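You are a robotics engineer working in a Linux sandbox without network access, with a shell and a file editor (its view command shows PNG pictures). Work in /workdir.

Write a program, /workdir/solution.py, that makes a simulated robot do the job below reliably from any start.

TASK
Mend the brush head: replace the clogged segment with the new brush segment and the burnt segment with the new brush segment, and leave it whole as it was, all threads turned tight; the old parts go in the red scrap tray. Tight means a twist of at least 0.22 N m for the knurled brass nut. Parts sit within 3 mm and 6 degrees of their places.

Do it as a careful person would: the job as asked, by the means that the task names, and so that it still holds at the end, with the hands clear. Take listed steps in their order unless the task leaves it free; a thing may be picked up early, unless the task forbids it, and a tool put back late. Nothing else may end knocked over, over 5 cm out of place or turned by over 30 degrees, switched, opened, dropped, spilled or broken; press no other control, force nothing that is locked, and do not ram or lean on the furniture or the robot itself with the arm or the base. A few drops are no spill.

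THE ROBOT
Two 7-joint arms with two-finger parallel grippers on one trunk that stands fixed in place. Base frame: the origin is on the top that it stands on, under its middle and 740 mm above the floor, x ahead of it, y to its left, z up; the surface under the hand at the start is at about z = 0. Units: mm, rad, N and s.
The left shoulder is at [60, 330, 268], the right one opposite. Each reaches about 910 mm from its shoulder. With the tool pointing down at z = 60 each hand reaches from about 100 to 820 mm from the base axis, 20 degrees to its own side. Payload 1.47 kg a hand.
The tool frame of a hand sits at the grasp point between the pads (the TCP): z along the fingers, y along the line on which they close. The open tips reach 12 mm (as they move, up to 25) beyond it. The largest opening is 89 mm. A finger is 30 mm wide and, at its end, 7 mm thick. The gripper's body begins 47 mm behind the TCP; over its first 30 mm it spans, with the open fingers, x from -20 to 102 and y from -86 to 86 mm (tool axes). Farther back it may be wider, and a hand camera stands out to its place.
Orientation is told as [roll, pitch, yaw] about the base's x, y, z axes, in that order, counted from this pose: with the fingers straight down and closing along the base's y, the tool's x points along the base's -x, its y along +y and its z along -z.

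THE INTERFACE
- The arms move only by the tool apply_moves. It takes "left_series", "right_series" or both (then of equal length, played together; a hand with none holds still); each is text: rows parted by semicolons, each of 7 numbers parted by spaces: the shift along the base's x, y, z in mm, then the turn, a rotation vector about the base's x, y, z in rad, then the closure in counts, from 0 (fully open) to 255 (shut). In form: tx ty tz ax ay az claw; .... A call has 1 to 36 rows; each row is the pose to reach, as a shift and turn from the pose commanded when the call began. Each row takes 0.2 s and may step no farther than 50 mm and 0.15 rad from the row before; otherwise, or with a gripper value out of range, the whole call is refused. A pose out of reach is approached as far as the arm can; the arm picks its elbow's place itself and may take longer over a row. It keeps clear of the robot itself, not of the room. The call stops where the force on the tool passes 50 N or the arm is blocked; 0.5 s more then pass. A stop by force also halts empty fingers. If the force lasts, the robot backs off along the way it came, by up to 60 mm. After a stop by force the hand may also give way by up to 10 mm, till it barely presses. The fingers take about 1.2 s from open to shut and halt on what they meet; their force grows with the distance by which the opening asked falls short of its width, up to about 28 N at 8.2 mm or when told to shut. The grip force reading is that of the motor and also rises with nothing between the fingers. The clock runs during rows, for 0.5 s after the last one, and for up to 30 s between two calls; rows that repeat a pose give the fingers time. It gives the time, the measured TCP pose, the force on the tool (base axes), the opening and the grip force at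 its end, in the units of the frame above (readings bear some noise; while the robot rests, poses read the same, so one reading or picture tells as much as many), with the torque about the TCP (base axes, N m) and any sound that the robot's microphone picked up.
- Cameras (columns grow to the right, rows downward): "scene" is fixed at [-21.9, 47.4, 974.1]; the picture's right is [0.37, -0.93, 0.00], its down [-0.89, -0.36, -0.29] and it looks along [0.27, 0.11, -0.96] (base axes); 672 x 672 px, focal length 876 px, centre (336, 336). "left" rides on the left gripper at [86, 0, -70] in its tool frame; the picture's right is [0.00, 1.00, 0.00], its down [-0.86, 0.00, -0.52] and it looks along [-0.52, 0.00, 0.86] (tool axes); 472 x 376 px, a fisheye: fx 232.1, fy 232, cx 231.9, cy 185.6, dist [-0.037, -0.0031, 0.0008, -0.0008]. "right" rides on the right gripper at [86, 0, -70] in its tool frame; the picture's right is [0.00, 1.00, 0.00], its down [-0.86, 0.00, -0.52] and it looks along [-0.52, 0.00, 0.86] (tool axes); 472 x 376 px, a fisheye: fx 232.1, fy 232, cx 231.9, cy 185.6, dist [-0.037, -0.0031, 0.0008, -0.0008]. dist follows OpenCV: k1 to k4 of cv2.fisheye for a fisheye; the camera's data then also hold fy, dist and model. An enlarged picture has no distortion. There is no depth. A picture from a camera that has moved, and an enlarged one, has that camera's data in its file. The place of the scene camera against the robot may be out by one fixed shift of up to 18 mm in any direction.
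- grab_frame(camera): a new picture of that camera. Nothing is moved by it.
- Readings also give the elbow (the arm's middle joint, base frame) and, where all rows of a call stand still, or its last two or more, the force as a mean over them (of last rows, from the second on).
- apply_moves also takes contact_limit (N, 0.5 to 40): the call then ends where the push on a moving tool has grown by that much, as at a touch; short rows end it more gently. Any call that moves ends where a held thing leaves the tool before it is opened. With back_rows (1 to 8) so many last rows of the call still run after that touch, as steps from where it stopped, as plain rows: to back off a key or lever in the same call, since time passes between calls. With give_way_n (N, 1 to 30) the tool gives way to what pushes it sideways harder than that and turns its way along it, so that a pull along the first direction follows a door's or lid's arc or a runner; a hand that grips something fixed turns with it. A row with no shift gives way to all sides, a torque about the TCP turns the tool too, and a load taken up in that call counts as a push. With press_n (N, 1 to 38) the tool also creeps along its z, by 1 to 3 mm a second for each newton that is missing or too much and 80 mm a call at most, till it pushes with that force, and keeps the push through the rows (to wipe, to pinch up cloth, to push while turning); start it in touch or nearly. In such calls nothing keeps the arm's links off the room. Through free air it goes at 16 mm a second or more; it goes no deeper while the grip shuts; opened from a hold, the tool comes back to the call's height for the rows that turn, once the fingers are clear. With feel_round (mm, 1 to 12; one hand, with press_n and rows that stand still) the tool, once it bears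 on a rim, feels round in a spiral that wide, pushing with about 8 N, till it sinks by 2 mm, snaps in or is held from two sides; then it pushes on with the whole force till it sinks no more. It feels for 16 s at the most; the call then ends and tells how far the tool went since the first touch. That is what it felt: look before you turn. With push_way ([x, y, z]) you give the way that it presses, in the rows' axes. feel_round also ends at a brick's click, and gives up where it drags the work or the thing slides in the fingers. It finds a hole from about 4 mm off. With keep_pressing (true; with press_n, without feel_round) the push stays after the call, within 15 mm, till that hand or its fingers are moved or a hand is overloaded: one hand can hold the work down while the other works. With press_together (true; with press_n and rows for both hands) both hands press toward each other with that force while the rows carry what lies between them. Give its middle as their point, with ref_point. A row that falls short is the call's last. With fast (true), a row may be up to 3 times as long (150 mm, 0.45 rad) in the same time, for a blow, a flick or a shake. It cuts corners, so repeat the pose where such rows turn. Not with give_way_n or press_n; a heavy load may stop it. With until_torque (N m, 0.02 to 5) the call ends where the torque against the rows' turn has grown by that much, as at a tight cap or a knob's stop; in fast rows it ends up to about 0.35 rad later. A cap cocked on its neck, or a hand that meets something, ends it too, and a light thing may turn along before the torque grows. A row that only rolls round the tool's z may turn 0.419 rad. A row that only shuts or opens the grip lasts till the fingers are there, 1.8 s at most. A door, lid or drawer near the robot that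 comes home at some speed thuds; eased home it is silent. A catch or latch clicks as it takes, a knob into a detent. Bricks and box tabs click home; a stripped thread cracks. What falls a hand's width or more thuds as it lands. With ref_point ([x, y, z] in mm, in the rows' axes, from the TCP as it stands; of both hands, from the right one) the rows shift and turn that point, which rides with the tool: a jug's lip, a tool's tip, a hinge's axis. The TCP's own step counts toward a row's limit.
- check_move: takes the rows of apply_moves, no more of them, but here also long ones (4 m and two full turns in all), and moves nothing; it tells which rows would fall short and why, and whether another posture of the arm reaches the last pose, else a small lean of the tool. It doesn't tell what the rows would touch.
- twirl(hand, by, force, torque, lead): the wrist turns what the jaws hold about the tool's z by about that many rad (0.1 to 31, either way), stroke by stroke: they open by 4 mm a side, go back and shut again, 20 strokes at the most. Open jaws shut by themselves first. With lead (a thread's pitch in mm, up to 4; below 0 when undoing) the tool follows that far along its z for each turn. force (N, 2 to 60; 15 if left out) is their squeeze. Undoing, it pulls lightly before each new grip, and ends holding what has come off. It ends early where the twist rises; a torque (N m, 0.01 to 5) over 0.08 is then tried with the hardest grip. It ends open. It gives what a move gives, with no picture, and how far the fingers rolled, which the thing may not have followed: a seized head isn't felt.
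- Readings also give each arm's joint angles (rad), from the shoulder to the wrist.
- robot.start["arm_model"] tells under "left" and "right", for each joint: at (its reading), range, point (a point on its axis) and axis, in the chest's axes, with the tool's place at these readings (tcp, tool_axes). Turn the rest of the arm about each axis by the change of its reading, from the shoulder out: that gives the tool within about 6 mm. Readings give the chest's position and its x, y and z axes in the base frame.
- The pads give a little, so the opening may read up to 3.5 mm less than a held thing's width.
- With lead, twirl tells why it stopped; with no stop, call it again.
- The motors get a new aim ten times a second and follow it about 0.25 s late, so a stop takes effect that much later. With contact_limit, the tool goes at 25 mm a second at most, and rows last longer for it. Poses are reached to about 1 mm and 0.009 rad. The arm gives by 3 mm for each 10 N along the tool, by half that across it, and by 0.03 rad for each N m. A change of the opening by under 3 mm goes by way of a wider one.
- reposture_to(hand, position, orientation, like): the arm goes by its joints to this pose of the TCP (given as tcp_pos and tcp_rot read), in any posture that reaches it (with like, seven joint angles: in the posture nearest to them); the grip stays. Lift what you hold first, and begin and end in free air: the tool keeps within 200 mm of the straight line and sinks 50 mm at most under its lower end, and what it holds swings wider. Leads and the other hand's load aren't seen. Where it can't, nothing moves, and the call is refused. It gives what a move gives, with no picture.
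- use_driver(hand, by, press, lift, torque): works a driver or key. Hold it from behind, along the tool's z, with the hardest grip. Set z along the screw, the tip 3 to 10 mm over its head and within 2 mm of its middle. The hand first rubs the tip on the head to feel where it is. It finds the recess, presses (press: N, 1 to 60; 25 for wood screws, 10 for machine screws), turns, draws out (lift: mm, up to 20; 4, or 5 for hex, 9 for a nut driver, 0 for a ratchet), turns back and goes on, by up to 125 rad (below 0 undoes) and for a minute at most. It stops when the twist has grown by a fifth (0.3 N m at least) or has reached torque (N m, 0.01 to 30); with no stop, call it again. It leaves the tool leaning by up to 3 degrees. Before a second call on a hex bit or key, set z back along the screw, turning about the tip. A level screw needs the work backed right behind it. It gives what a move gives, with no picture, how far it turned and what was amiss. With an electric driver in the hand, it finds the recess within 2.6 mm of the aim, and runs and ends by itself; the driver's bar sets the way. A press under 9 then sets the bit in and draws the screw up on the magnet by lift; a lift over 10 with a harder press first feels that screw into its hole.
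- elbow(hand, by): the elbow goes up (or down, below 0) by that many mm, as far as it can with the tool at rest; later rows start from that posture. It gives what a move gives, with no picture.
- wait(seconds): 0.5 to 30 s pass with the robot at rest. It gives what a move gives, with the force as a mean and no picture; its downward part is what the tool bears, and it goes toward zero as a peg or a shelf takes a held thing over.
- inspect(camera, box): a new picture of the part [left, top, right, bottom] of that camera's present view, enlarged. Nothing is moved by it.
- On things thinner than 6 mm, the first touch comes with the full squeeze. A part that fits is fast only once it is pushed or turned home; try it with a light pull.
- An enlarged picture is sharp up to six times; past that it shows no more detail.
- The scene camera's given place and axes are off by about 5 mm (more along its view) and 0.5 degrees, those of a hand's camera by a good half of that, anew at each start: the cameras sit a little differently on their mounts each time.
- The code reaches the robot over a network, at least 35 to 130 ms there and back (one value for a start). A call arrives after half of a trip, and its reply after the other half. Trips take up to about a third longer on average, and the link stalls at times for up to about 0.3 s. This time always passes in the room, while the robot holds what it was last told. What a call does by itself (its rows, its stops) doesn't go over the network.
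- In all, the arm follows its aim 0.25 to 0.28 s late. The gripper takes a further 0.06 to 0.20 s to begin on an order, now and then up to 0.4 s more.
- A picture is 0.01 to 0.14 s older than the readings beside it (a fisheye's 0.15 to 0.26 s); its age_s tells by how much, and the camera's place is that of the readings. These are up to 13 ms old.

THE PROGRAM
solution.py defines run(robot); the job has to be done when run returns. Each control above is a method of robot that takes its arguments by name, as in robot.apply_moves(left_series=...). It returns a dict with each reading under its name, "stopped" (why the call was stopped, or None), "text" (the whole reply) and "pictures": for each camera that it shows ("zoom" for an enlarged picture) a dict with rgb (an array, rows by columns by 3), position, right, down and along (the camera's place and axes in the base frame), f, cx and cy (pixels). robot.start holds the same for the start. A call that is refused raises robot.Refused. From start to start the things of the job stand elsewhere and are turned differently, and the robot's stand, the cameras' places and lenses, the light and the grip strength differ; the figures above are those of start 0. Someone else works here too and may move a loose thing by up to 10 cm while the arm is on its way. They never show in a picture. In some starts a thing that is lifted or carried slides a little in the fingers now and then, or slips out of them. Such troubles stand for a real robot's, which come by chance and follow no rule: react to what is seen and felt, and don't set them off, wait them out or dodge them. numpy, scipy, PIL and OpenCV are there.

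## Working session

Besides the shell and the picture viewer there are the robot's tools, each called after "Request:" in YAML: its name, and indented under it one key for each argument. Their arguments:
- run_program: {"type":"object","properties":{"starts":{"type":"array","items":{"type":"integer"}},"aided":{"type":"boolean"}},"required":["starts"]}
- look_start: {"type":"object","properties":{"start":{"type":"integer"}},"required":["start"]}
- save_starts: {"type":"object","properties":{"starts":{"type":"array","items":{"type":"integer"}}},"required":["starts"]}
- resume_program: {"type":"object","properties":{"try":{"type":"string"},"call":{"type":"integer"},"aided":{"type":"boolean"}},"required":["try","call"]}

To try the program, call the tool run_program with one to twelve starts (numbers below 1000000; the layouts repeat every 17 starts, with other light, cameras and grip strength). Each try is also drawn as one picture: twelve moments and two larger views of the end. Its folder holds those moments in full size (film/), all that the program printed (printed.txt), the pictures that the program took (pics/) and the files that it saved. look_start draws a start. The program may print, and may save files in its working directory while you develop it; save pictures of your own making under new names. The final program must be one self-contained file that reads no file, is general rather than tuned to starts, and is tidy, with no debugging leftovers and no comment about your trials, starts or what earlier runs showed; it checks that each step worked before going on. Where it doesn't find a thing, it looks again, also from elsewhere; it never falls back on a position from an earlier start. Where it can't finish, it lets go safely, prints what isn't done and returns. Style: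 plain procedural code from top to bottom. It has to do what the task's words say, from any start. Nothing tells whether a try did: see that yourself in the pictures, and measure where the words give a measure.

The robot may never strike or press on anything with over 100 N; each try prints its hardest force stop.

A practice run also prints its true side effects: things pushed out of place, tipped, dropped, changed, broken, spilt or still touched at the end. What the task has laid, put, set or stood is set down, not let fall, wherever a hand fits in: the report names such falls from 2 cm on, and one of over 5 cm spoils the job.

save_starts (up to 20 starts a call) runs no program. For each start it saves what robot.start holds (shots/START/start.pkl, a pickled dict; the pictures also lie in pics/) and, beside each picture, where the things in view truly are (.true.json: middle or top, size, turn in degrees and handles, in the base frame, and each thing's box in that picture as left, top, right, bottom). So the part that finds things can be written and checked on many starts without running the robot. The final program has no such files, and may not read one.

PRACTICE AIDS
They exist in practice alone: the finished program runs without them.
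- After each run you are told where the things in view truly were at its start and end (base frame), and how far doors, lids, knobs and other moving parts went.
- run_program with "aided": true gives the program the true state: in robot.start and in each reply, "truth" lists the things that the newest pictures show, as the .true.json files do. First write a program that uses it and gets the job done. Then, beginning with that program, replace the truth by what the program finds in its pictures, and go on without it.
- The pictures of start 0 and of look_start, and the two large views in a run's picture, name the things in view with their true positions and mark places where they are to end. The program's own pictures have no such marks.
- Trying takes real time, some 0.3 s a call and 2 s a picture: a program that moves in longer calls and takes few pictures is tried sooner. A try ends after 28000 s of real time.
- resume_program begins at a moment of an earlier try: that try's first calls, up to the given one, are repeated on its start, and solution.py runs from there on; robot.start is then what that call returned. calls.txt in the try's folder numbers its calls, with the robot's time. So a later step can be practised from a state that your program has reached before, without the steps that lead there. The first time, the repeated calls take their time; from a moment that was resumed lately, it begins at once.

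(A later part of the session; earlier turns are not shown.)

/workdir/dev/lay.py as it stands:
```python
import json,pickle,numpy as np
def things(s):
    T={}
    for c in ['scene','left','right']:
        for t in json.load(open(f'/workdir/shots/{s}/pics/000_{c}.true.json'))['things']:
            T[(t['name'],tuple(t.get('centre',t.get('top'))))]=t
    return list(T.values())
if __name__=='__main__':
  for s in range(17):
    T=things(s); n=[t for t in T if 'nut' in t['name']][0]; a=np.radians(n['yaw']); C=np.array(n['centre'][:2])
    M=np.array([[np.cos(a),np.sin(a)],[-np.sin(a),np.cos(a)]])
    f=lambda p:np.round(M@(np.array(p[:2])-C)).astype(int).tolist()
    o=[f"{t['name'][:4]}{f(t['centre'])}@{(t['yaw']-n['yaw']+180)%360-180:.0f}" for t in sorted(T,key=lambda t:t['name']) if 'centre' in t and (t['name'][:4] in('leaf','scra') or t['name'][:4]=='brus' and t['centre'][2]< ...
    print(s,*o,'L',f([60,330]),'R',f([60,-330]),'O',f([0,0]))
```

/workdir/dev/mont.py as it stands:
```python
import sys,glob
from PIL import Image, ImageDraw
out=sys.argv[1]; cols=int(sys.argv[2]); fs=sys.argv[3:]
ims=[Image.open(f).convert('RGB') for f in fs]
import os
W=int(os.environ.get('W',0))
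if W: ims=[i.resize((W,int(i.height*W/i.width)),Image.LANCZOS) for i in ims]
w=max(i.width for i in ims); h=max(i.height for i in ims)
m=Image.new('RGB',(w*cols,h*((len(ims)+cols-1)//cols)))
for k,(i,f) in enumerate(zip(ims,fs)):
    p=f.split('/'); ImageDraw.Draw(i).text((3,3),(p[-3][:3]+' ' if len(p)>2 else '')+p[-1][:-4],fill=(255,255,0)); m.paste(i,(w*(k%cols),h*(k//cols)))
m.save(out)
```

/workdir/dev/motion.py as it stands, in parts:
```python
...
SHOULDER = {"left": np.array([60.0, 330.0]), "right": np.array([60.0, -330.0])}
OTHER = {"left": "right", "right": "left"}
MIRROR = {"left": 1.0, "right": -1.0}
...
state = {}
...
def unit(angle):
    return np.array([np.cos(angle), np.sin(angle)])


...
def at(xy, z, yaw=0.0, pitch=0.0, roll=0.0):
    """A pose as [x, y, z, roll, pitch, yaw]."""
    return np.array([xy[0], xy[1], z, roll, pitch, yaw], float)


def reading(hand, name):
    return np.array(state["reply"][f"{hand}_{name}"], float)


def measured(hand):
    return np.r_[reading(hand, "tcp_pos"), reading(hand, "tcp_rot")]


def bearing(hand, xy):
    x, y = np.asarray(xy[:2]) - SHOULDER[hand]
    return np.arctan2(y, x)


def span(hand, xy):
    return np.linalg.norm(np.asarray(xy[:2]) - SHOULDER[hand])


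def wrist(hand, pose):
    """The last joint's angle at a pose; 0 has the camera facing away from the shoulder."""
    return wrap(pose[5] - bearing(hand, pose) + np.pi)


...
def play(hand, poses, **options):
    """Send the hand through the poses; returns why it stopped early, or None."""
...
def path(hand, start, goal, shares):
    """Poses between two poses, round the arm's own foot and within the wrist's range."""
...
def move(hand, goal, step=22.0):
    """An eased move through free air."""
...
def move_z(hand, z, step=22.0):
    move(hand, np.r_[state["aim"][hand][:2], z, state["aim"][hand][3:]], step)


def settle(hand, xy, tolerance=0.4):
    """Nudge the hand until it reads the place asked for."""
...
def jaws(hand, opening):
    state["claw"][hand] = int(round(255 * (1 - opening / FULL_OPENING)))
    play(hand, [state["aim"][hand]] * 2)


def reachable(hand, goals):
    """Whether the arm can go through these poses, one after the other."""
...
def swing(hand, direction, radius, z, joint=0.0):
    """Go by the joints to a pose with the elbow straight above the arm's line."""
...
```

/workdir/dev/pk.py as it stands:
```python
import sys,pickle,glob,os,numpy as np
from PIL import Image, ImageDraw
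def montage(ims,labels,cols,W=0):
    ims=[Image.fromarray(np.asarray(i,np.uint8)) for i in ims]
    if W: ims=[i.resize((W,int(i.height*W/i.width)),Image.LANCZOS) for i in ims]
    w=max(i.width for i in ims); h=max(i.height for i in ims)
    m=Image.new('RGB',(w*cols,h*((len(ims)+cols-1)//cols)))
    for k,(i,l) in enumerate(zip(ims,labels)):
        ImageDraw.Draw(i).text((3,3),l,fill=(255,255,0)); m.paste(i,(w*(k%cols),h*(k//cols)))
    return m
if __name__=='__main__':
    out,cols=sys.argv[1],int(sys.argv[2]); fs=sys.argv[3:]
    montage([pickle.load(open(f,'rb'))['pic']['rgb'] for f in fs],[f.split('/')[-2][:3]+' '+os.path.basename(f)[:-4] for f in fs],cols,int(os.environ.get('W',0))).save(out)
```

View /tmp/a.png

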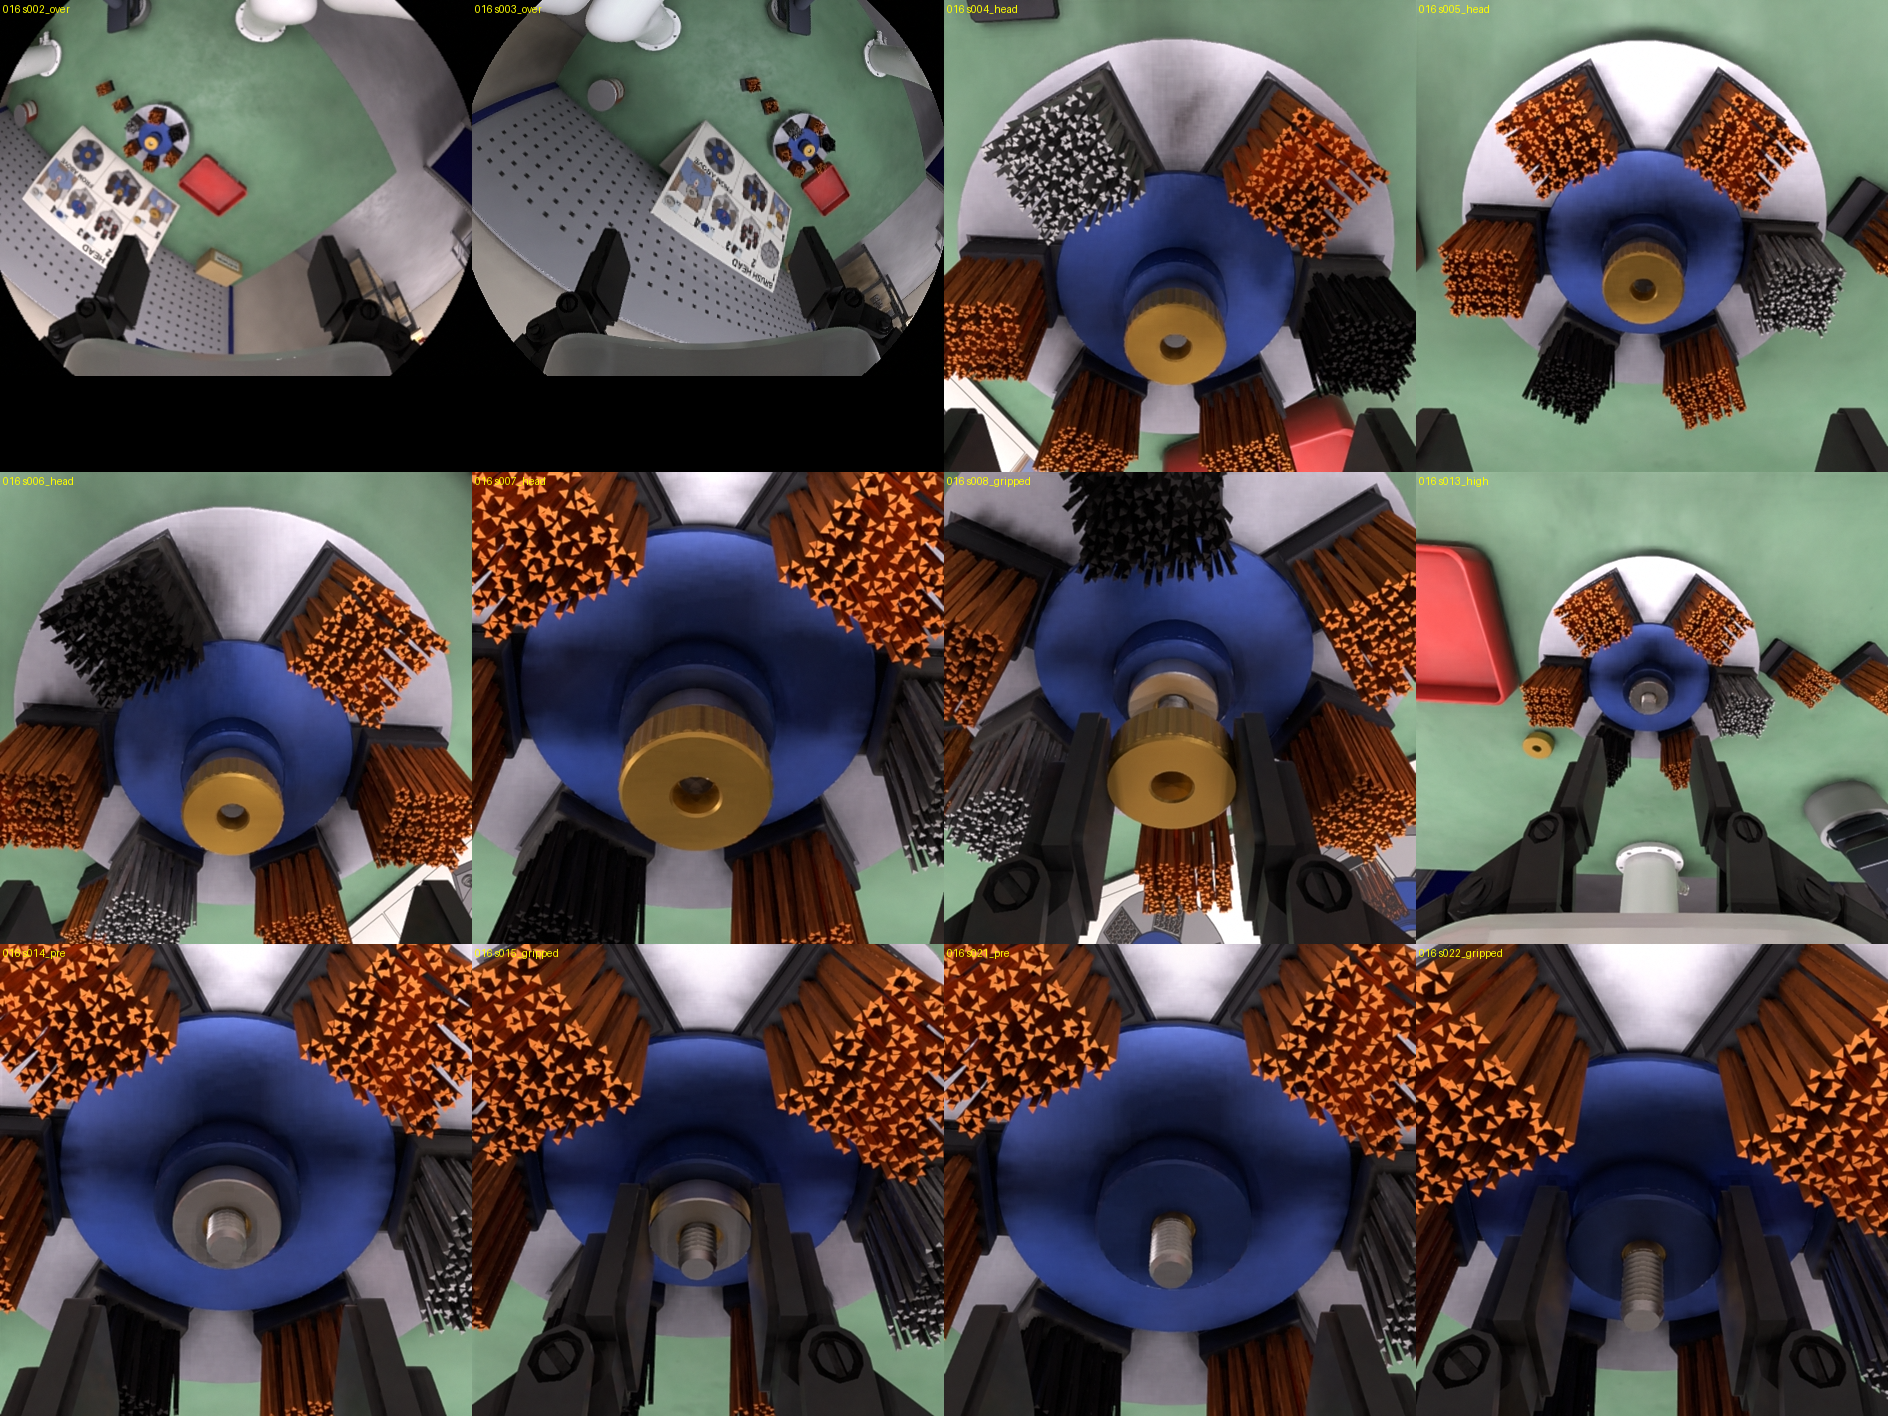

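View /tmp/b.png

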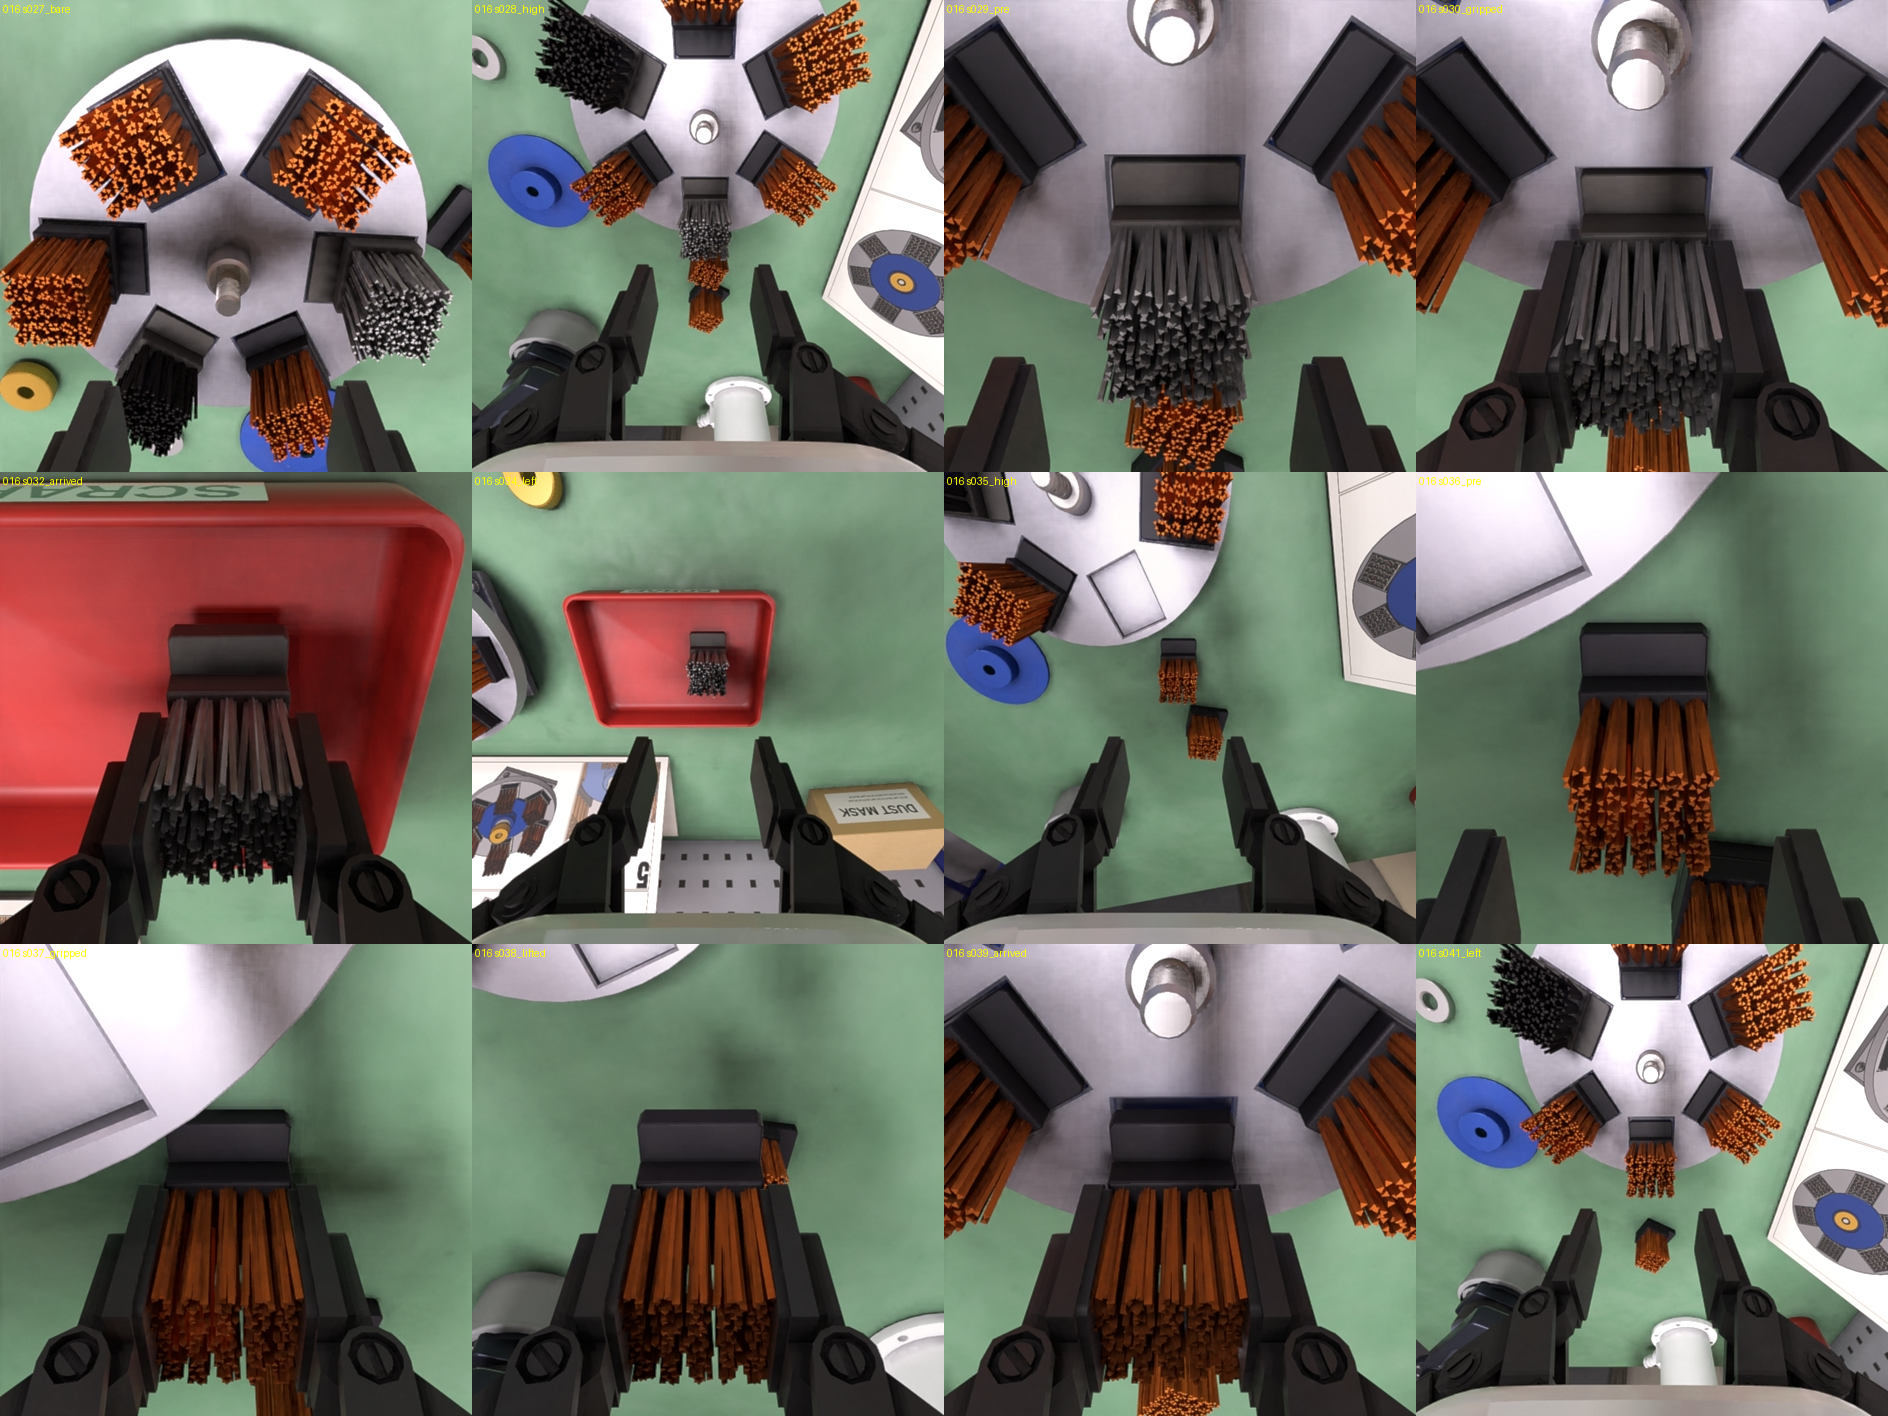

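```bash
cd /workdir && cat > /tmp/l.py <<'EOF'
import sys; sys.path.insert(0,'dev')
from lay import *
S={'left':np.array([60,330.]),'right':np.array([60,-330.])}
for s in range(17):
    st=pickle.load(open(f'shots/{s}/start.pkl','rb')); T=things(s)
    n=[t for t in T if 'nut' in t['name']][0]; C=np.array(n['centre'][:2]); back=np.radians(n['yaw']+90); u=np.array([np.cos(back),np.sin(back)])
    o=[]
    for h in S:
        p=np.array(st[h+'_tcp_pos']); d=p[:2]-S[h]
        o.append(f"{h[0]}:{p.round().astype(int).tolist()} az{np.degrees(np.arctan2(d[1],d[0])):.0f} wall{340-(S[h]-C)@u:.0f}")
    print(s,C.astype(int).tolist(),int(n['yaw']),*o,*[f"{t['name'][:2]}{np.array(t['centre'][:2]).astype(int).tolist()}@{t['yaw']:.0f}" for t in sorted(T,key=lambda t:t['name']) if 'centre' in t and (t['name'][:4]=='scra' or t['name'][:4]=='brus' and t['centre'][2]<40)])
EOF
python3 /tmp/l.py; grep -n twirl runs/*/calls.txt | cut -c1-220 | head -12; sed -n 20,60p runs/016_start6/calls.txt | cut -c1-120
```

```text
0 [265, 250] -90 l:[333, 417, 370] az18 wall545 r:[511, 4, 279] az36 wall545 br[142, 244]@-51 br[300, 116]@34 sc[283, 413]@-107
1 [435, 131] -135 l:[376, 270, 328] az-11 wall746 r:[506, -43, 350] az33 wall279 br[264, -57]@119 br[185, 113]@55 sc[548, 236]@-25
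2 [435, 131] -135 l:[521, 363, 315] az4 wall746 r:[378, -103, 292] az36 wall279 br[347, -187]@-130 br[296, -70]@-127 sc[517, 247]@-49
3 [265, 250] -90 l:[352, 461, 371] az24 wall545 r:[388, 53, 346] az49 wall545 br[199, 99]@158 br[325, 101]@48 sc[299, 402]@161
4 [400, 95] -135 l:[397, 238, 316] az-15 wall747 r:[387, -59, 295] az40 wall280 br[269, 170]@-28 br[289, -157]@42 sc[569, 237]@-135
5 [435, 131] -135 l:[338, 198, 374] az-25 wall746 r:[487, -91, 290] az29 wall279 br[385, -21]@2 br[229, -139]@-12
6 [364, 60] -135 l:[415, 204, 345] az-20 wall746 r:[371, -125, 315] az33 wall279 br[274, -38]@-159 br[216, -95]@103 sc[534, 202]@-135
7 [364, 60] -135 l:[382, 262, 286] az-12 wall746 r:[445, -127, 291] az28 wall279 br[495, 65]@-17 br[215, -56]@-109 sc[534, 202]@-135
8 [293, -11] -135 l:[364, 144, 327] az-31 wall746 r:[377, -106, 342] az35 wall279 br[175, 109]@39 br[164, -59]@-85 sc[463, 131]@-135
9 [364, -131] -45 l:[390, 36, 334] az-42 wall229 r:[406, -398, 310] az-11 wall696 br[229, -219]@-105 br[375, -262]@168 sc[223, 39]@-45
10 [435, 131] -135 l:[364, 286, 319] az-8 wall746 r:[463, -5, 309] az39 wall279 br[214, -22]@-162 br[192, 138]@-60 sc[605, 272]@-135
11 [435, 131] -135 l:[355, 297, 363] az-6 wall746 r:[389, -45, 300] az41 wall279 br[292, 69]@-108 br[282, -142]@-107 sc[526, 259]@164
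12 [364, -131] -45 l:[462, -21, 296] az-41 wall229 r:[411, -350, 310] az-3 wall696 br[223, -116]@132 br[422, -275]@-179 sc[223, 39]@-45
13 [400, 95] -135 l:[367, 283, 347] az-9 wall747 r:[390, -37, 336] az42 wall280 br[303, 198]@-162 br[283, -59]@70 sc[504, 213]@150
14 [265, 250] -90 l:[430, 474, 277] az21 wall545 r:[316, 53, 378] az56 wall545 br[263, 123]@25 br[337, 80]@170 sc[285, 470]@-90
15 [265, 250] -90 l:[380, 428, 309] az17 wall545 r:[386, 67, 311] az51 wall545 br[122, 199]@98 br[155, 120]@171 sc[285, 470]@-90
16 [435, 131] -135 l:[413, 365, 347] az6 wall746 r:[381, -92, 343] az37 wall279 br[367, -31]@3 br[226, -119]@170 sc[605, 272]@-135
runs/003_start6/calls.txt:35:35 48.8 s twirl
runs/004_start6/calls.txt:12:12 37.9 s twirl
runs/004_start6/calls.txt:14:14 72.6 s twirl
runs/004_start6/calls.txt:16:16 107.3 s twirl
runs/005_start6/calls.txt:12:12 37.9 s twirl
runs/005_start6/calls.txt:14:14 72.6 s twirl
runs/005_start6/calls.txt:16:16 107.3 s twirl
runs/005_start6/calls.txt:17:17 170.3 s twirl
runs/005_start6/calls.txt:19:19 226.7 s twirl
runs/008_start6/calls.txt:12:12 37.9 s twirl
runs/008_start6/calls.txt:14:14 72.6 s twirl
runs/008_start6/calls.txt:16:16 107.3 s twirl
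20 52.4 s apply_moves
21 53.3 s apply_moves
22 54.1 s apply_moves
23 54.9 s apply_moves
24 55.7 s apply_moves
25 56.5 s apply_moves
26 57.3 s apply_moves
27 58.1 s apply_moves
28 58.9 s apply_moves
29 61.6 s apply_moves
30 64.0 s apply_moves
31 65.5 s apply_moves
32 73.0 s apply_moves
33 80.4 s apply_moves
34 82.0 s apply_moves
35 84.8 s apply_moves
36 87.4 s apply_moves
37 89.2 s apply_moves
38 97.0 s apply_moves
39 104.3 s apply_moves
40 106.0 s apply_moves
41 108.7 s apply_moves
42 111.3 s apply_moves
43 112.7 s apply_moves
44 120.3 s apply_moves
45 127.7 s apply_moves
46 128.5 s apply_moves
47 129.3 s apply_moves
48 130.1 s apply_moves
49 130.9 s apply_moves
50 131.7 s apply_moves
51 132.5 s apply_moves
52 133.3 s apply_moves
53 134.1 s apply_moves
54 135.5 s apply_moves
55 138.3 s apply_moves
56 140.9 s apply_moves
57 142.3 s apply_moves
58 149.9 s apply_moves
59 157.3 s apply_moves
60 158.9 s apply_moves
```

```bash
cd /workdir && W=336 python3 dev/mont.py /tmp/a.png 6 $(for s in $(seq 0 16); do echo shots/$s/pics/000_scene.png; done)
```

```text
(no output)
```

View /tmp/a.png

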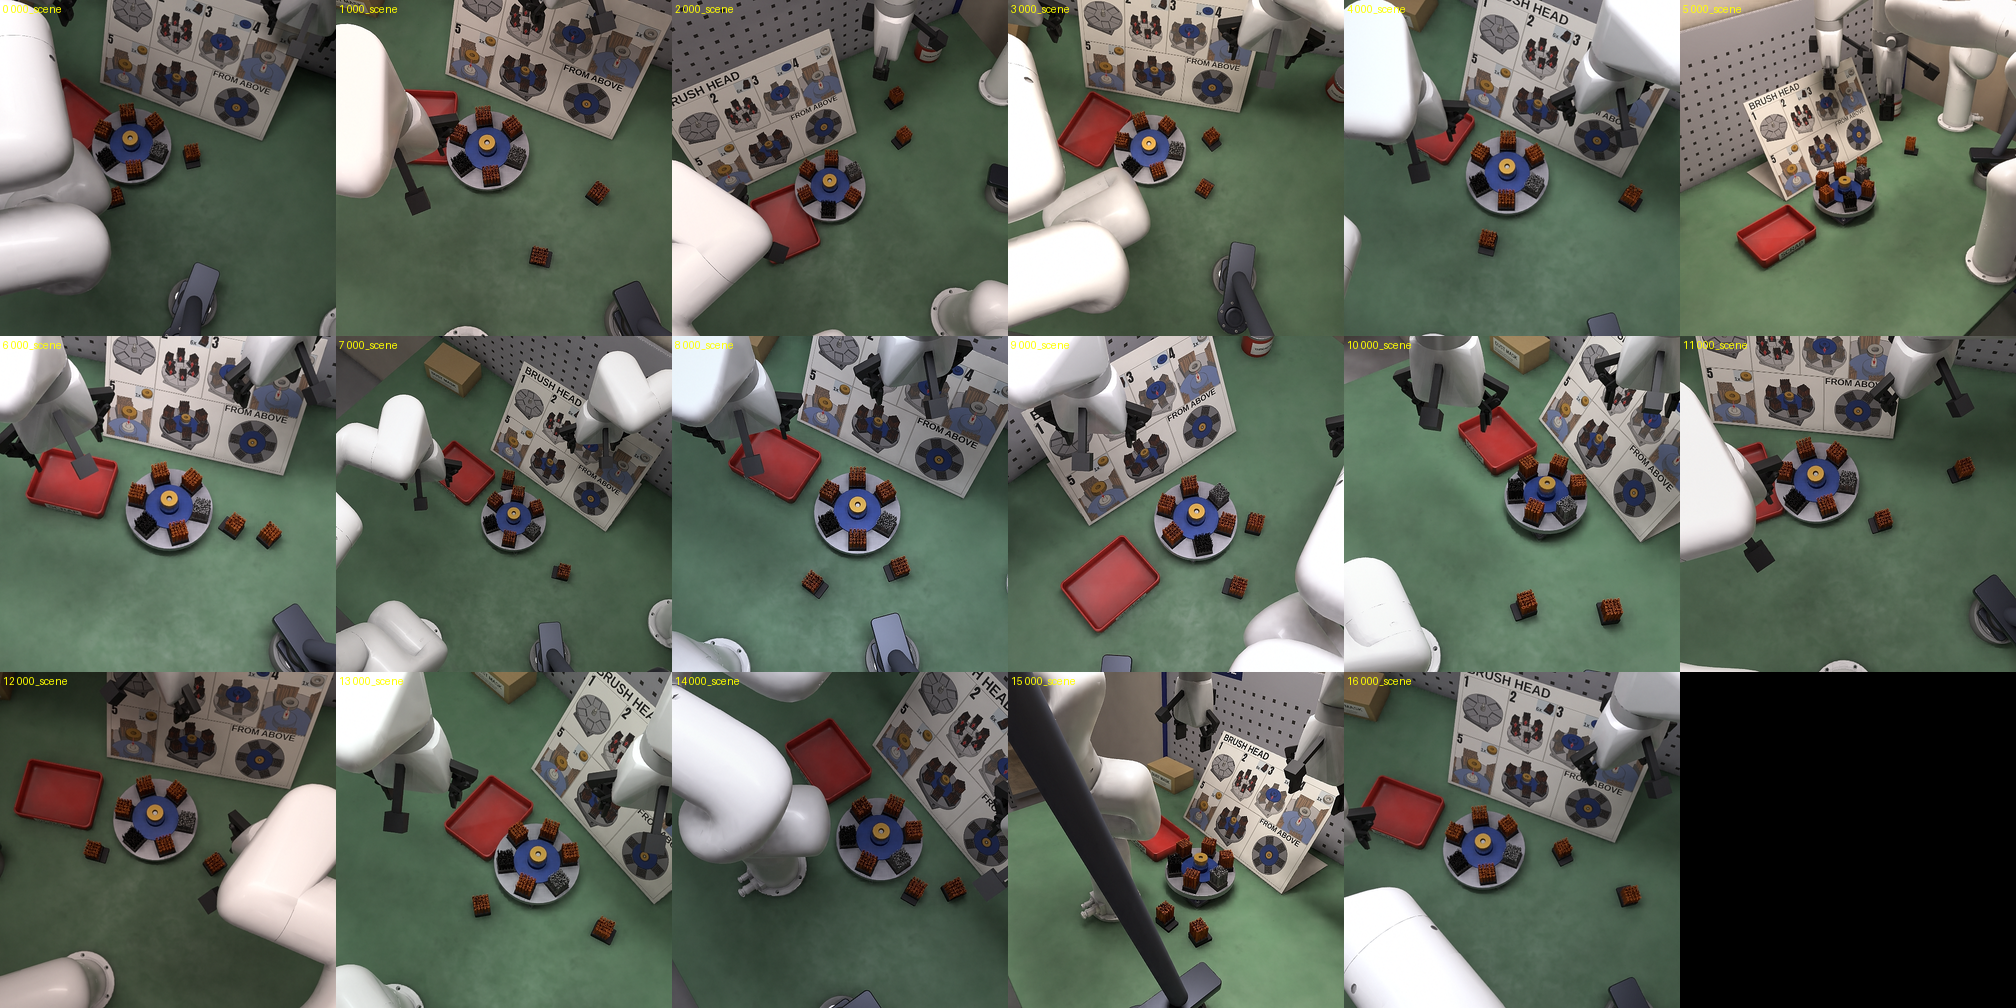

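```bash
cd /workdir && cat > dev/collect.py <<'EOF'

import pickle, time
def log(*a): print('%.0f'%state['reply']['time'],*a)
def R1(x): return np.round(np.array(x,float),1).tolist()
def snap(hand,tag,box=None,cam=None):
    rb=state['robot']
    r=rb.inspect(camera=cam or hand,box=box) if box else rb.grab_frame(camera=cam or hand)
    pic=list(r['pictures'].values())[0]
    state['n']+=1
    pickle.dump(dict(pic=pic,tag=tag,hand=hand,pose=measured(hand),truth=r['truth'],op=reading(hand,'opening')),open('s%03d_%s.pkl'%(state['n'],tag),'wb'))
    return r['truth']
def run(robot):
    state.update(robot=robot,reply=robot.start,claw={'left':0,'right':0},n=0,T={})
    state['aim']={h:measured(h) for h in SHOULDER}
    try: job(robot)
    except Trouble as e: log('TROUBLE',e)
def tq(hand): return reading(hand,'wrist_torque')[2]
def job(robot):
    T=robot.start['truth']
    nut=[t for t in T if 'nut' in t['name']][0]; C=np.array(nut['centre'][:2]); hy=np.radians(nut['yaw'])
    hand=min(SHOULDER,key=lambda h:abs(span(h,C)-430)+(h=='right')*50+1000*(span(h,C)<280)); idle=OTHER[hand]
    for h in SHOULDER:
        move_z(h,measured(h)[2]+50)
    if span(idle,C)<280: swing(idle,MIRROR[idle]*2.77,450,400)
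    else: swing(idle,bearing(idle,measured(idle)),220,540,MIRROR[idle]*1.5)
    log('parked',idle,R1(reading(idle,'elbow')))
    b=bearing(hand,C)
    swing(hand,b,min(span(hand,C)-60,480),420,1.57); T=T+snap(hand,'survey')
    move(hand,at(state['aim'][hand],420,b+np.pi-1.57)); T=T+snap(hand,'survey')
    b+=np.pi
    for dy,z in ((-2.1,165),(0,140),(2.1,165)):
        move(hand,at(C,z,b+dy)); snap(hand,'head',[122,50,342,270])
    spares=[]
    for t in T:
        if t['name']=='brush segment' and t['centre'][2]<40 and t['centre'] not in [s['centre'] for s in spares]: spares.append(t)
    for s in spares:
        yaw=np.radians(s['yaw']); p=np.array(s['centre'][:2])+6*unit(yaw)
        for d in (np.pi,0):
            g=at(p,160,yaw+d)
            ok=abs(wrist(hand,g))<2.7 and reachable(hand,[g,at(p,46,yaw+d)])
            log('spare',R1(p),'d',round(d,1),'wrist',round(wrist(hand,g),1),ok,'' if ok else state.get('why','')[:150])
            if ok:
                move(hand,g); snap(hand,'hover',[132,60,332,260])
                if d==0: move_z(hand,105); snap(hand,'pre',[152,100,312,260]); move_z(hand,160)
    if not NUT: return
    move(hand,at(C,140,b)); jaws(hand,44); move_z(hand,107,8); settle(hand,C); jaws(hand,0)
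    log('op',reading(hand,'opening'),reading(hand,'grasp_force'))
    def yaw(): return [t['yaw'] for t in snap(hand,'nut',[172,170,292,290]) if 'nut' in t['name']]
    s=state['aim'][hand].copy(); log('yaw',yaw())
    o=[]
    for k in range(12):
        play(hand,[s+[0,0,0,0,0,-0.05*(k+1)]]*3); o.append(tq(hand))
        if abs(o[-1])>0.45: break
    log('tighten',np.round(o,2).tolist(),yaw()); s=state['aim'][hand].copy(); o=[]
    for k in range(16):
        play(hand,[s+[0,0,0,0,0,0.08*(k+1)]]*3); o.append(tq(hand))
    log('loosen',np.round(o,2).tolist(),yaw()); s=state['aim'][hand].copy(); o=[]
    for k in range(20):
        play(hand,[s+[0,0,0,0,0,-0.08*(k+1)]]*3); o.append(tq(hand))
        if abs(o[-1])>0.45: break
    log('tighten',np.round(o,2).tolist(),yaw())
    s=state['aim'][hand].copy()
    play(hand,[s+[0,0,0,0,0,0.2*(k+1)] for k in range(8)]); log('loose',yaw())
    state['reply']=robot.twirl(hand=hand,by=-4,force=30,torque=0.35,lead=1.5); log(state['reply']['text'][:330].replace('\n','|'),yaw())
    state['aim'][hand]=measured(hand); state['claw'][hand]=129
    s=at(C,107,b-2.5); move(hand,s)
    for w in (1,-1,1,-1):
        s=state['aim'][hand].copy(); t=state['reply']['time']
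        play(hand,[s+[0,0,0,0,0,w*5*(k+1)/13] for k in range(13)]); log('roll',round(state['reply']['time']-t,1),R1(measured(hand)[:3]-s[:3]),R1(reading(hand,'elbow')))
    move_z(hand,160)
EOF
(cat dev/motion.py; echo "NUT=True"; cat dev/collect.py) > solution.py
```

```text
(no output)
```

Request:
run_program:
  starts: [2,12,15]
  aided: true

```text
start 2: the program ran to its end; ended at 188 s after 101 calls; force stops 0; side effects: none; picture: runs/017_start2/film.png
truly, at the start (base frame, mm): brush segment middle [347.0, -187.0, 26.0], turned -130.0 degrees; brush segment middle [450.0, 73.0, 72.0], turned -75.0 degrees; brush segment middle [493.0, 115.0, 72.0], turned -15.0 degrees; brush segment middle [477.0, 173.0, 72.0], turned 45.0 degrees; brush segment middle [296.0, -70.0, 26.0], turned -127.0 degrees; brush segment middle [377.0, 146.0, 72.0], turned 165.0 degrees; clamp disc middle [435.0, 131.0, 63.0], turned -135.0 degrees; steel washer middle [435.0, 131.0, 76.0], turned -135.0 degrees; knurled brass nut middle [435.0, 131.0, 88.0], turned -135.0 degrees; clogged segment middle [393.0, 88.0, 72.0], turned -135.0 degrees; burnt segment middle [419.0, 189.0, 72.0], turned 105.0 degrees; red scrap tray top [517.0, 247.0, 4.0], turned -49.0 degrees; scrap tray middle [517.0, 247.0, 18.0], turned -49.0 degrees; leaflet middle [636.0, 25.0, 133.0], turned -135.0 degrees; thread paste tin middle [293.0, -392.0, 35.0], turned -140.0 degrees
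truly, at the end (base frame, mm): brush segment middle [347.0, -187.0, 26.0], turned -130.0 degrees; brush segment middle [451.0, 73.0, 72.0], turned -75.0 degrees; brush segment middle [493.0, 116.0, 72.0], turned -15.0 degrees; brush segment middle [477.0, 173.0, 72.0], turned 45.0 degrees; brush segment middle [296.0, -70.0, 26.0], turned -127.0 degrees; brush segment middle [377.0, 146.0, 72.0], turned 165.0 degrees; clamp disc middle [435.0, 131.0, 63.0], turned -128.0 degrees; steel washer middle [435.0, 131.0, 76.0], turned -128.0 degrees; knurled brass nut middle [435.0, 131.0, 89.0], turned 145.0 degrees; clogged segment middle [393.0, 88.0, 72.0], turned -135.0 degrees; burnt segment middle [419.0, 188.0, 72.0], turned 105.0 degrees; red scrap tray top [517.0, 247.0, 4.0], turned -49.0 degrees; scrap tray middle [517.0, 247.0, 18.0], turned -49.0 degrees; leaflet middle [636.0, 25.0, 133.0], turned -135.0 degrees
8 parked right [-26.8, -392.8, 545.5]
41 spare [343.1, -191.6] d 3.1 wrist -1.2 False left hand would fall short: row 7, 8, 9, 10, 11, 12 (row 7: the arm would meet the robot's body; short by 13.0 mm and 1.798 rad; another posture of th
41 spare [343.1, -191.6] d 0 wrist 1.9 True 
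48 spare [292.4, -74.8] d 3.1 wrist -1.2 True 
58 spare [292.4, -74.8] d 0 wrist 2.0 True 
82 op 32.7 28.3
82 yaw [-135.0]
97 tighten [0.08, 0.13, 0.06, 0.1, 0.14, 0.16, 0.12, 0.2, 0.13, 0.23, 0.16, 0.22] [-167.0]
116 loosen [0.15, 0.01, 0.05, 0.07, 0.04, -0.05, -0.06, -0.07, -0.06, -0.04, -0.02, 0.03, -0.04, 0.02, -0.03, -0.07] [-94.0]
137 tighten [0.0, 0.05, 0.01, 0.06, -0.02, 0.08, 0.1, 0.03, 0.06, 0.06, 0.14, 0.12, 0.1, 0.14, 0.2, 0.28, 0.3, 0.48] [-176.0]
139 loose [-84.0]
158 time: 158.5|left_tcp_pos: [434.9, 130.8, 106.9]|left_tcp_rot: [0.0, 0.0, -1.949]|left_ft_force: [0.8, -0.6, -0.7]|left_mean force: [0.04, -0.15, 0.27]|left_wrist_torque: [0.01, 0.0, -0.03]|left_opening: 50.2|left_grasp_force: 0.1|left_joint angles: [0.365, 0.038, 0.124, 2.381, -0.007, 0.724, 1.686]|left_elbow: [115.8, 299.1, 558 [145.0]
175 roll 3.9 [-0.5, 0.2, 0.3] [114.9, 300.9, 556.4]
179 roll 3.7 [-0.5, 0.1, -0.3] [118.9, 303.6, 555.0]
183 roll 3.8 [-0.8, -0.1, 0.3] [117.4, 301.7, 558.7]
187 roll 3.7 [-0.5, 0.8, -0.3] [118.7, 302.3, 559.8]

start 12: the program ran to its end; ended at 172 s after 103 calls; force stops 0; side effects: none; picture: runs/017_start12/film.png
truly, at the start (base frame, mm): brush segment middle [223.0, -116.0, 26.0], turned 132.0 degrees; brush segment middle [422.0, -115.0, 72.0], turned 15.0 degrees; brush segment middle [380.0, -73.0, 72.0], turned 75.0 degrees; brush segment middle [322.0, -88.0, 72.0], turned 135.0 degrees; brush segment middle [422.0, -275.0, 26.0], turned -179.0 degrees; brush segment middle [349.0, -189.0, 72.0], turned -105.0 degrees; clamp disc middle [364.0, -131.0, 63.0], turned -45.0 degrees; steel washer middle [364.0, -131.0, 76.0], turned -45.0 degrees; knurled brass nut middle [364.0, -131.0, 88.0], turned -45.0 degrees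; clogged segment middle [407.0, -173.0, 72.0], turned -45.0 degrees; burnt segment middle [306.0, -146.0, 72.0], turned -165.0 degrees; red scrap tray top [223.0, 39.0, 4.0], turned -45.0 degrees; leaflet middle [576.0, -12.0, 133.0], turned -44.0 degrees; scrap tray middle [223.0, 39.0, 18.0], turned -45.0 degrees
truly, at the end (base frame, mm): brush segment middle [223.0, -116.0, 26.0], turned 132.0 degrees; brush segment middle [422.0, -115.0, 72.0], turned 15.0 degrees; brush segment middle [379.0, -73.0, 72.0], turned 75.0 degrees; brush segment middle [322.0, -89.0, 72.0], turned 135.0 degrees; brush segment middle [422.0, -275.0, 26.0], turned -179.0 degrees; brush segment middle [349.0, -188.0, 72.0], turned -105.0 degrees; clamp disc middle [364.0, -131.0, 63.0], turned -38.0 degrees; steel washer middle [364.0, -131.0, 76.0], turned -38.0 degrees; knurled brass nut middle [364.0, -131.0, 89.0], turned -134.0 degrees; clogged segment middle [407.0, -173.0, 72.0], turned -45.0 degrees; burnt segment middle [307.0, -147.0, 72.0], turned -165.0 degrees; red scrap tray top [223.0, 39.0, 4.0], turned -45.0 degrees; leaflet middle [576.0, -12.0, 133.0], turned -44.0 degrees; scrap tray middle [223.0, 39.0, 18.0], turned -45.0 degrees
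8 parked left [-28.8, 395.4, 543.7]
37 spare [219.0, -111.5] d 3.1 wrist 1.4 True 
40 spare [219.0, -111.5] d 0 wrist -1.8 False right hand would fall short: row 8, 9, 10, 11 (row 8: joint 2, 7 at its end (1 is at the shoulder); short by 1.0 mm and 0.262 rad; another posture of 
40 spare [416.0, -275.1] d 3.1 wrist 3.0 False right hand would fall short: row 8, 9, 10, 11 (row 8: joint 2, 7 at its end (1 is at the shoulder); short by 1.0 mm and 0.262 rad; another posture of 
40 spare [416.0, -275.1] d 0 wrist -0.1 True 
65 op 33.2 27.3
65 yaw [-45.0]
79 tighten [0.06, 0.05, 0.05, 0.04, -0.03, 0.11, 0.22, 0.16, 0.08, 0.0, 0.22, 0.24] [-76.0]
98 loosen [0.01, -0.04, 0.03, -0.03, 0.05, -0.07, 0.06, -0.04, -0.02, -0.03, -0.02, -0.05, -0.04, -0.02, 0.07, 0.04] [-3.0]
121 tighten [0.0, -0.07, 0.08, 0.0, 0.0, -0.09, 0.0, -0.05, 0.12, 0.04, 0.15, 0.09, 0.14, 0.18, 0.14, 0.22, 0.25, 0.07, 0.32, 0.51] [-92.0]
124 loose [-4.0]
142 time: 142.2|left_tcp_pos: [226.1, 185.0, 540.0]|left_tcp_rot: [0.002, 0.002, -2.365]|left_ft_force: [0.4, 0.3, 0.0]|left_mean force: [0.1, -0.17, 0.09]|left_wrist_torque: [0.01, 0.01, 0.01]|left_opening: 88.7|left_grasp_force: 0.2|left_joint angles: [0.654, -0.557, 0.03, 1.588, 0.016, 2.108, 1.464]|left_elbow: [-28.6, 397.4, 541 [-134.0]
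159 roll 3.7 [0.1, -0.3, -0.2] [62.3, -315.4, 566.2]
162 roll 3.7 [-0.4, 0.3, 0.1] [37.3, -276.2, 561.6]
166 roll 3.8 [0.1, 0.4, -0.1] [61.8, -317.7, 563.3]
170 roll 3.8 [0.5, 0.1, 0.1] [37.9, -280.6, 564.9]

start 15: the program ran to its end; ended at 173 s after 96 calls; force stops 0; side effects: none; picture: runs/017_start15/film.png
truly, at the start (base frame, mm): brush segment middle [122.0, 199.0, 26.0], turned 98.0 degrees; brush segment middle [317.0, 220.0, 72.0], turned -30.0 degrees; brush segment middle [317.0, 280.0, 72.0], turned 30.0 degrees; brush segment middle [265.0, 310.0, 72.0], turned 90.0 degrees; brush segment middle [155.0, 120.0, 26.0], turned 171.0 degrees; brush segment middle [213.0, 220.0, 72.0], turned -150.0 degrees; clamp disc middle [265.0, 250.0, 63.0], turned -90.0 degrees; steel washer middle [265.0, 250.0, 76.0], turned -90.0 degrees; knurled brass nut middle [265.0, 250.0, 88.0], turned -90.0 degrees; clogged segment middle [265.0, 190.0, 72.0], turned -90.0 degrees; burnt segment middle [213.0, 280.0, 72.0], turned 150.0 degrees; red scrap tray top [285.0, 470.0, 4.0], turned -90.0 degrees; leaflet middle [510.0, 299.0, 133.0], turned -92.0 degrees; scrap tray middle [285.0, 470.0, 18.0], turned -90.0 degrees; thread paste tin middle [535.0, -220.0, 35.0], turned -95.0 degrees; dust mask box middle [535.0, 730.0, 35.0], turned -84.0 degrees
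truly, at the end (base frame, mm): brush segment middle [122.0, 199.0, 26.0], turned 98.0 degrees; brush segment middle [317.0, 221.0, 72.0], turned -30.0 degrees; brush segment middle [316.0, 280.0, 72.0], turned 30.0 degrees; brush segment middle [265.0, 310.0, 72.0], turned 90.0 degrees; brush segment middle [155.0, 120.0, 26.0], turned 171.0 degrees; brush segment middle [214.0, 220.0, 72.0], turned -150.0 degrees; clamp disc middle [265.0, 250.0, 63.0], turned -81.0 degrees; steel washer middle [265.0, 250.0, 76.0], turned -82.0 degrees; knurled brass nut middle [265.0, 250.0, 89.0], turned 173.0 degrees; clogged segment middle [265.0, 190.0, 72.0], turned -90.0 degrees; burnt segment middle [213.0, 279.0, 72.0], turned 150.0 degrees; red scrap tray top [285.0, 470.0, 4.0], turned -90.0 degrees; leaflet middle [510.0, 299.0, 133.0], turned -92.0 degrees; scrap tray middle [285.0, 470.0, 18.0], turned -90.0 degrees
7 parked left [26.9, 339.5, 565.5]
36 spare [121.2, 204.9] d 3.1 wrist 0.3 False right hand would fall short: row 4, 5, 6, 7, 8, 9, 10, 11, 12 (row 4: the arm would meet the other arm; short by 15.0 mm and 0.157 rad; no clear postu
36 spare [121.2, 204.9] d 0 wrist -2.9 False right hand would fall short: row 4, 5, 6, 7, 8, 9, 10, 11, 12 (row 4: the arm would meet the other arm; short by 15.0 mm and 0.157 rad; no clear postu
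36 spare [149.1, 120.9] d 3.1 wrist 1.6 True 
39 spare [149.1, 120.9] d 0 wrist -1.5 True 
62 op 32.9 27.8
62 yaw [-90.0]
78 tighten [0.11, 0.08, 0.09, 0.06, 0.15, 0.16, 0.1, 0.22, 0.11, 0.15, 0.18, 0.38] [-124.0]
97 loosen [0.22, 0.11, -0.02, 0.07, 0.14, -0.08, 0.02, -0.07, 0.04, 0.1, 0.02, 0.08, -0.02, -0.06, -0.09, -0.01] [-55.0]
122 tighten [-0.01, -0.02, 0.06, 0.05, 0.05, -0.05, 0.02, 0.11, 0.02, 0.02, -0.02, 0.15, 0.11, -0.07, 0.09, -0.02, 0.36, 0.39, 0.19, 0.33] [-142.0]
124 loose [-57.0]
144 time: 143.9|left_tcp_pos: [-358.9, 493.7, 399.9]|left_tcp_rot: [-0.002, -0.002, -0.37]|left_ft_force: [-1.1, 0.2, 0.6]|left_mean force: [-0.06, 0.14, 0.15]|left_wrist_torque: [0.01, 0.0, 0.0]|left_opening: 88.9|left_grasp_force: 0.0|left_joint angles: [-2.658, -0.066, -0.105, 1.621, -0.009, 1.588, 0.009]|left_elbow: [27.7, 341.3 [173.0]
160 roll 3.8 [0.6, 0.1, 0.3] [244.6, -168.5, 433.3]
164 roll 3.8 [-0.8, 1.3, 0.3] [141.0, -132.9, 476.8]
168 roll 3.8 [0.1, 0.1, 0.1] [247.9, -169.5, 435.9]
172 roll 3.8 [0.4, 0.6, 0.5] [143.0, -133.1, 478.5]
```

```bash
cd /workdir && python3 dev/pk.py /tmp/a.png 5 runs/017_start2/s00[12468]* runs/017_start12/s00[12467]* runs/017_start15/s00[12467]*; grep -i -h "sound\|click\|crack" runs/017_*/printed.txt | head
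```

```text
(no output)
```

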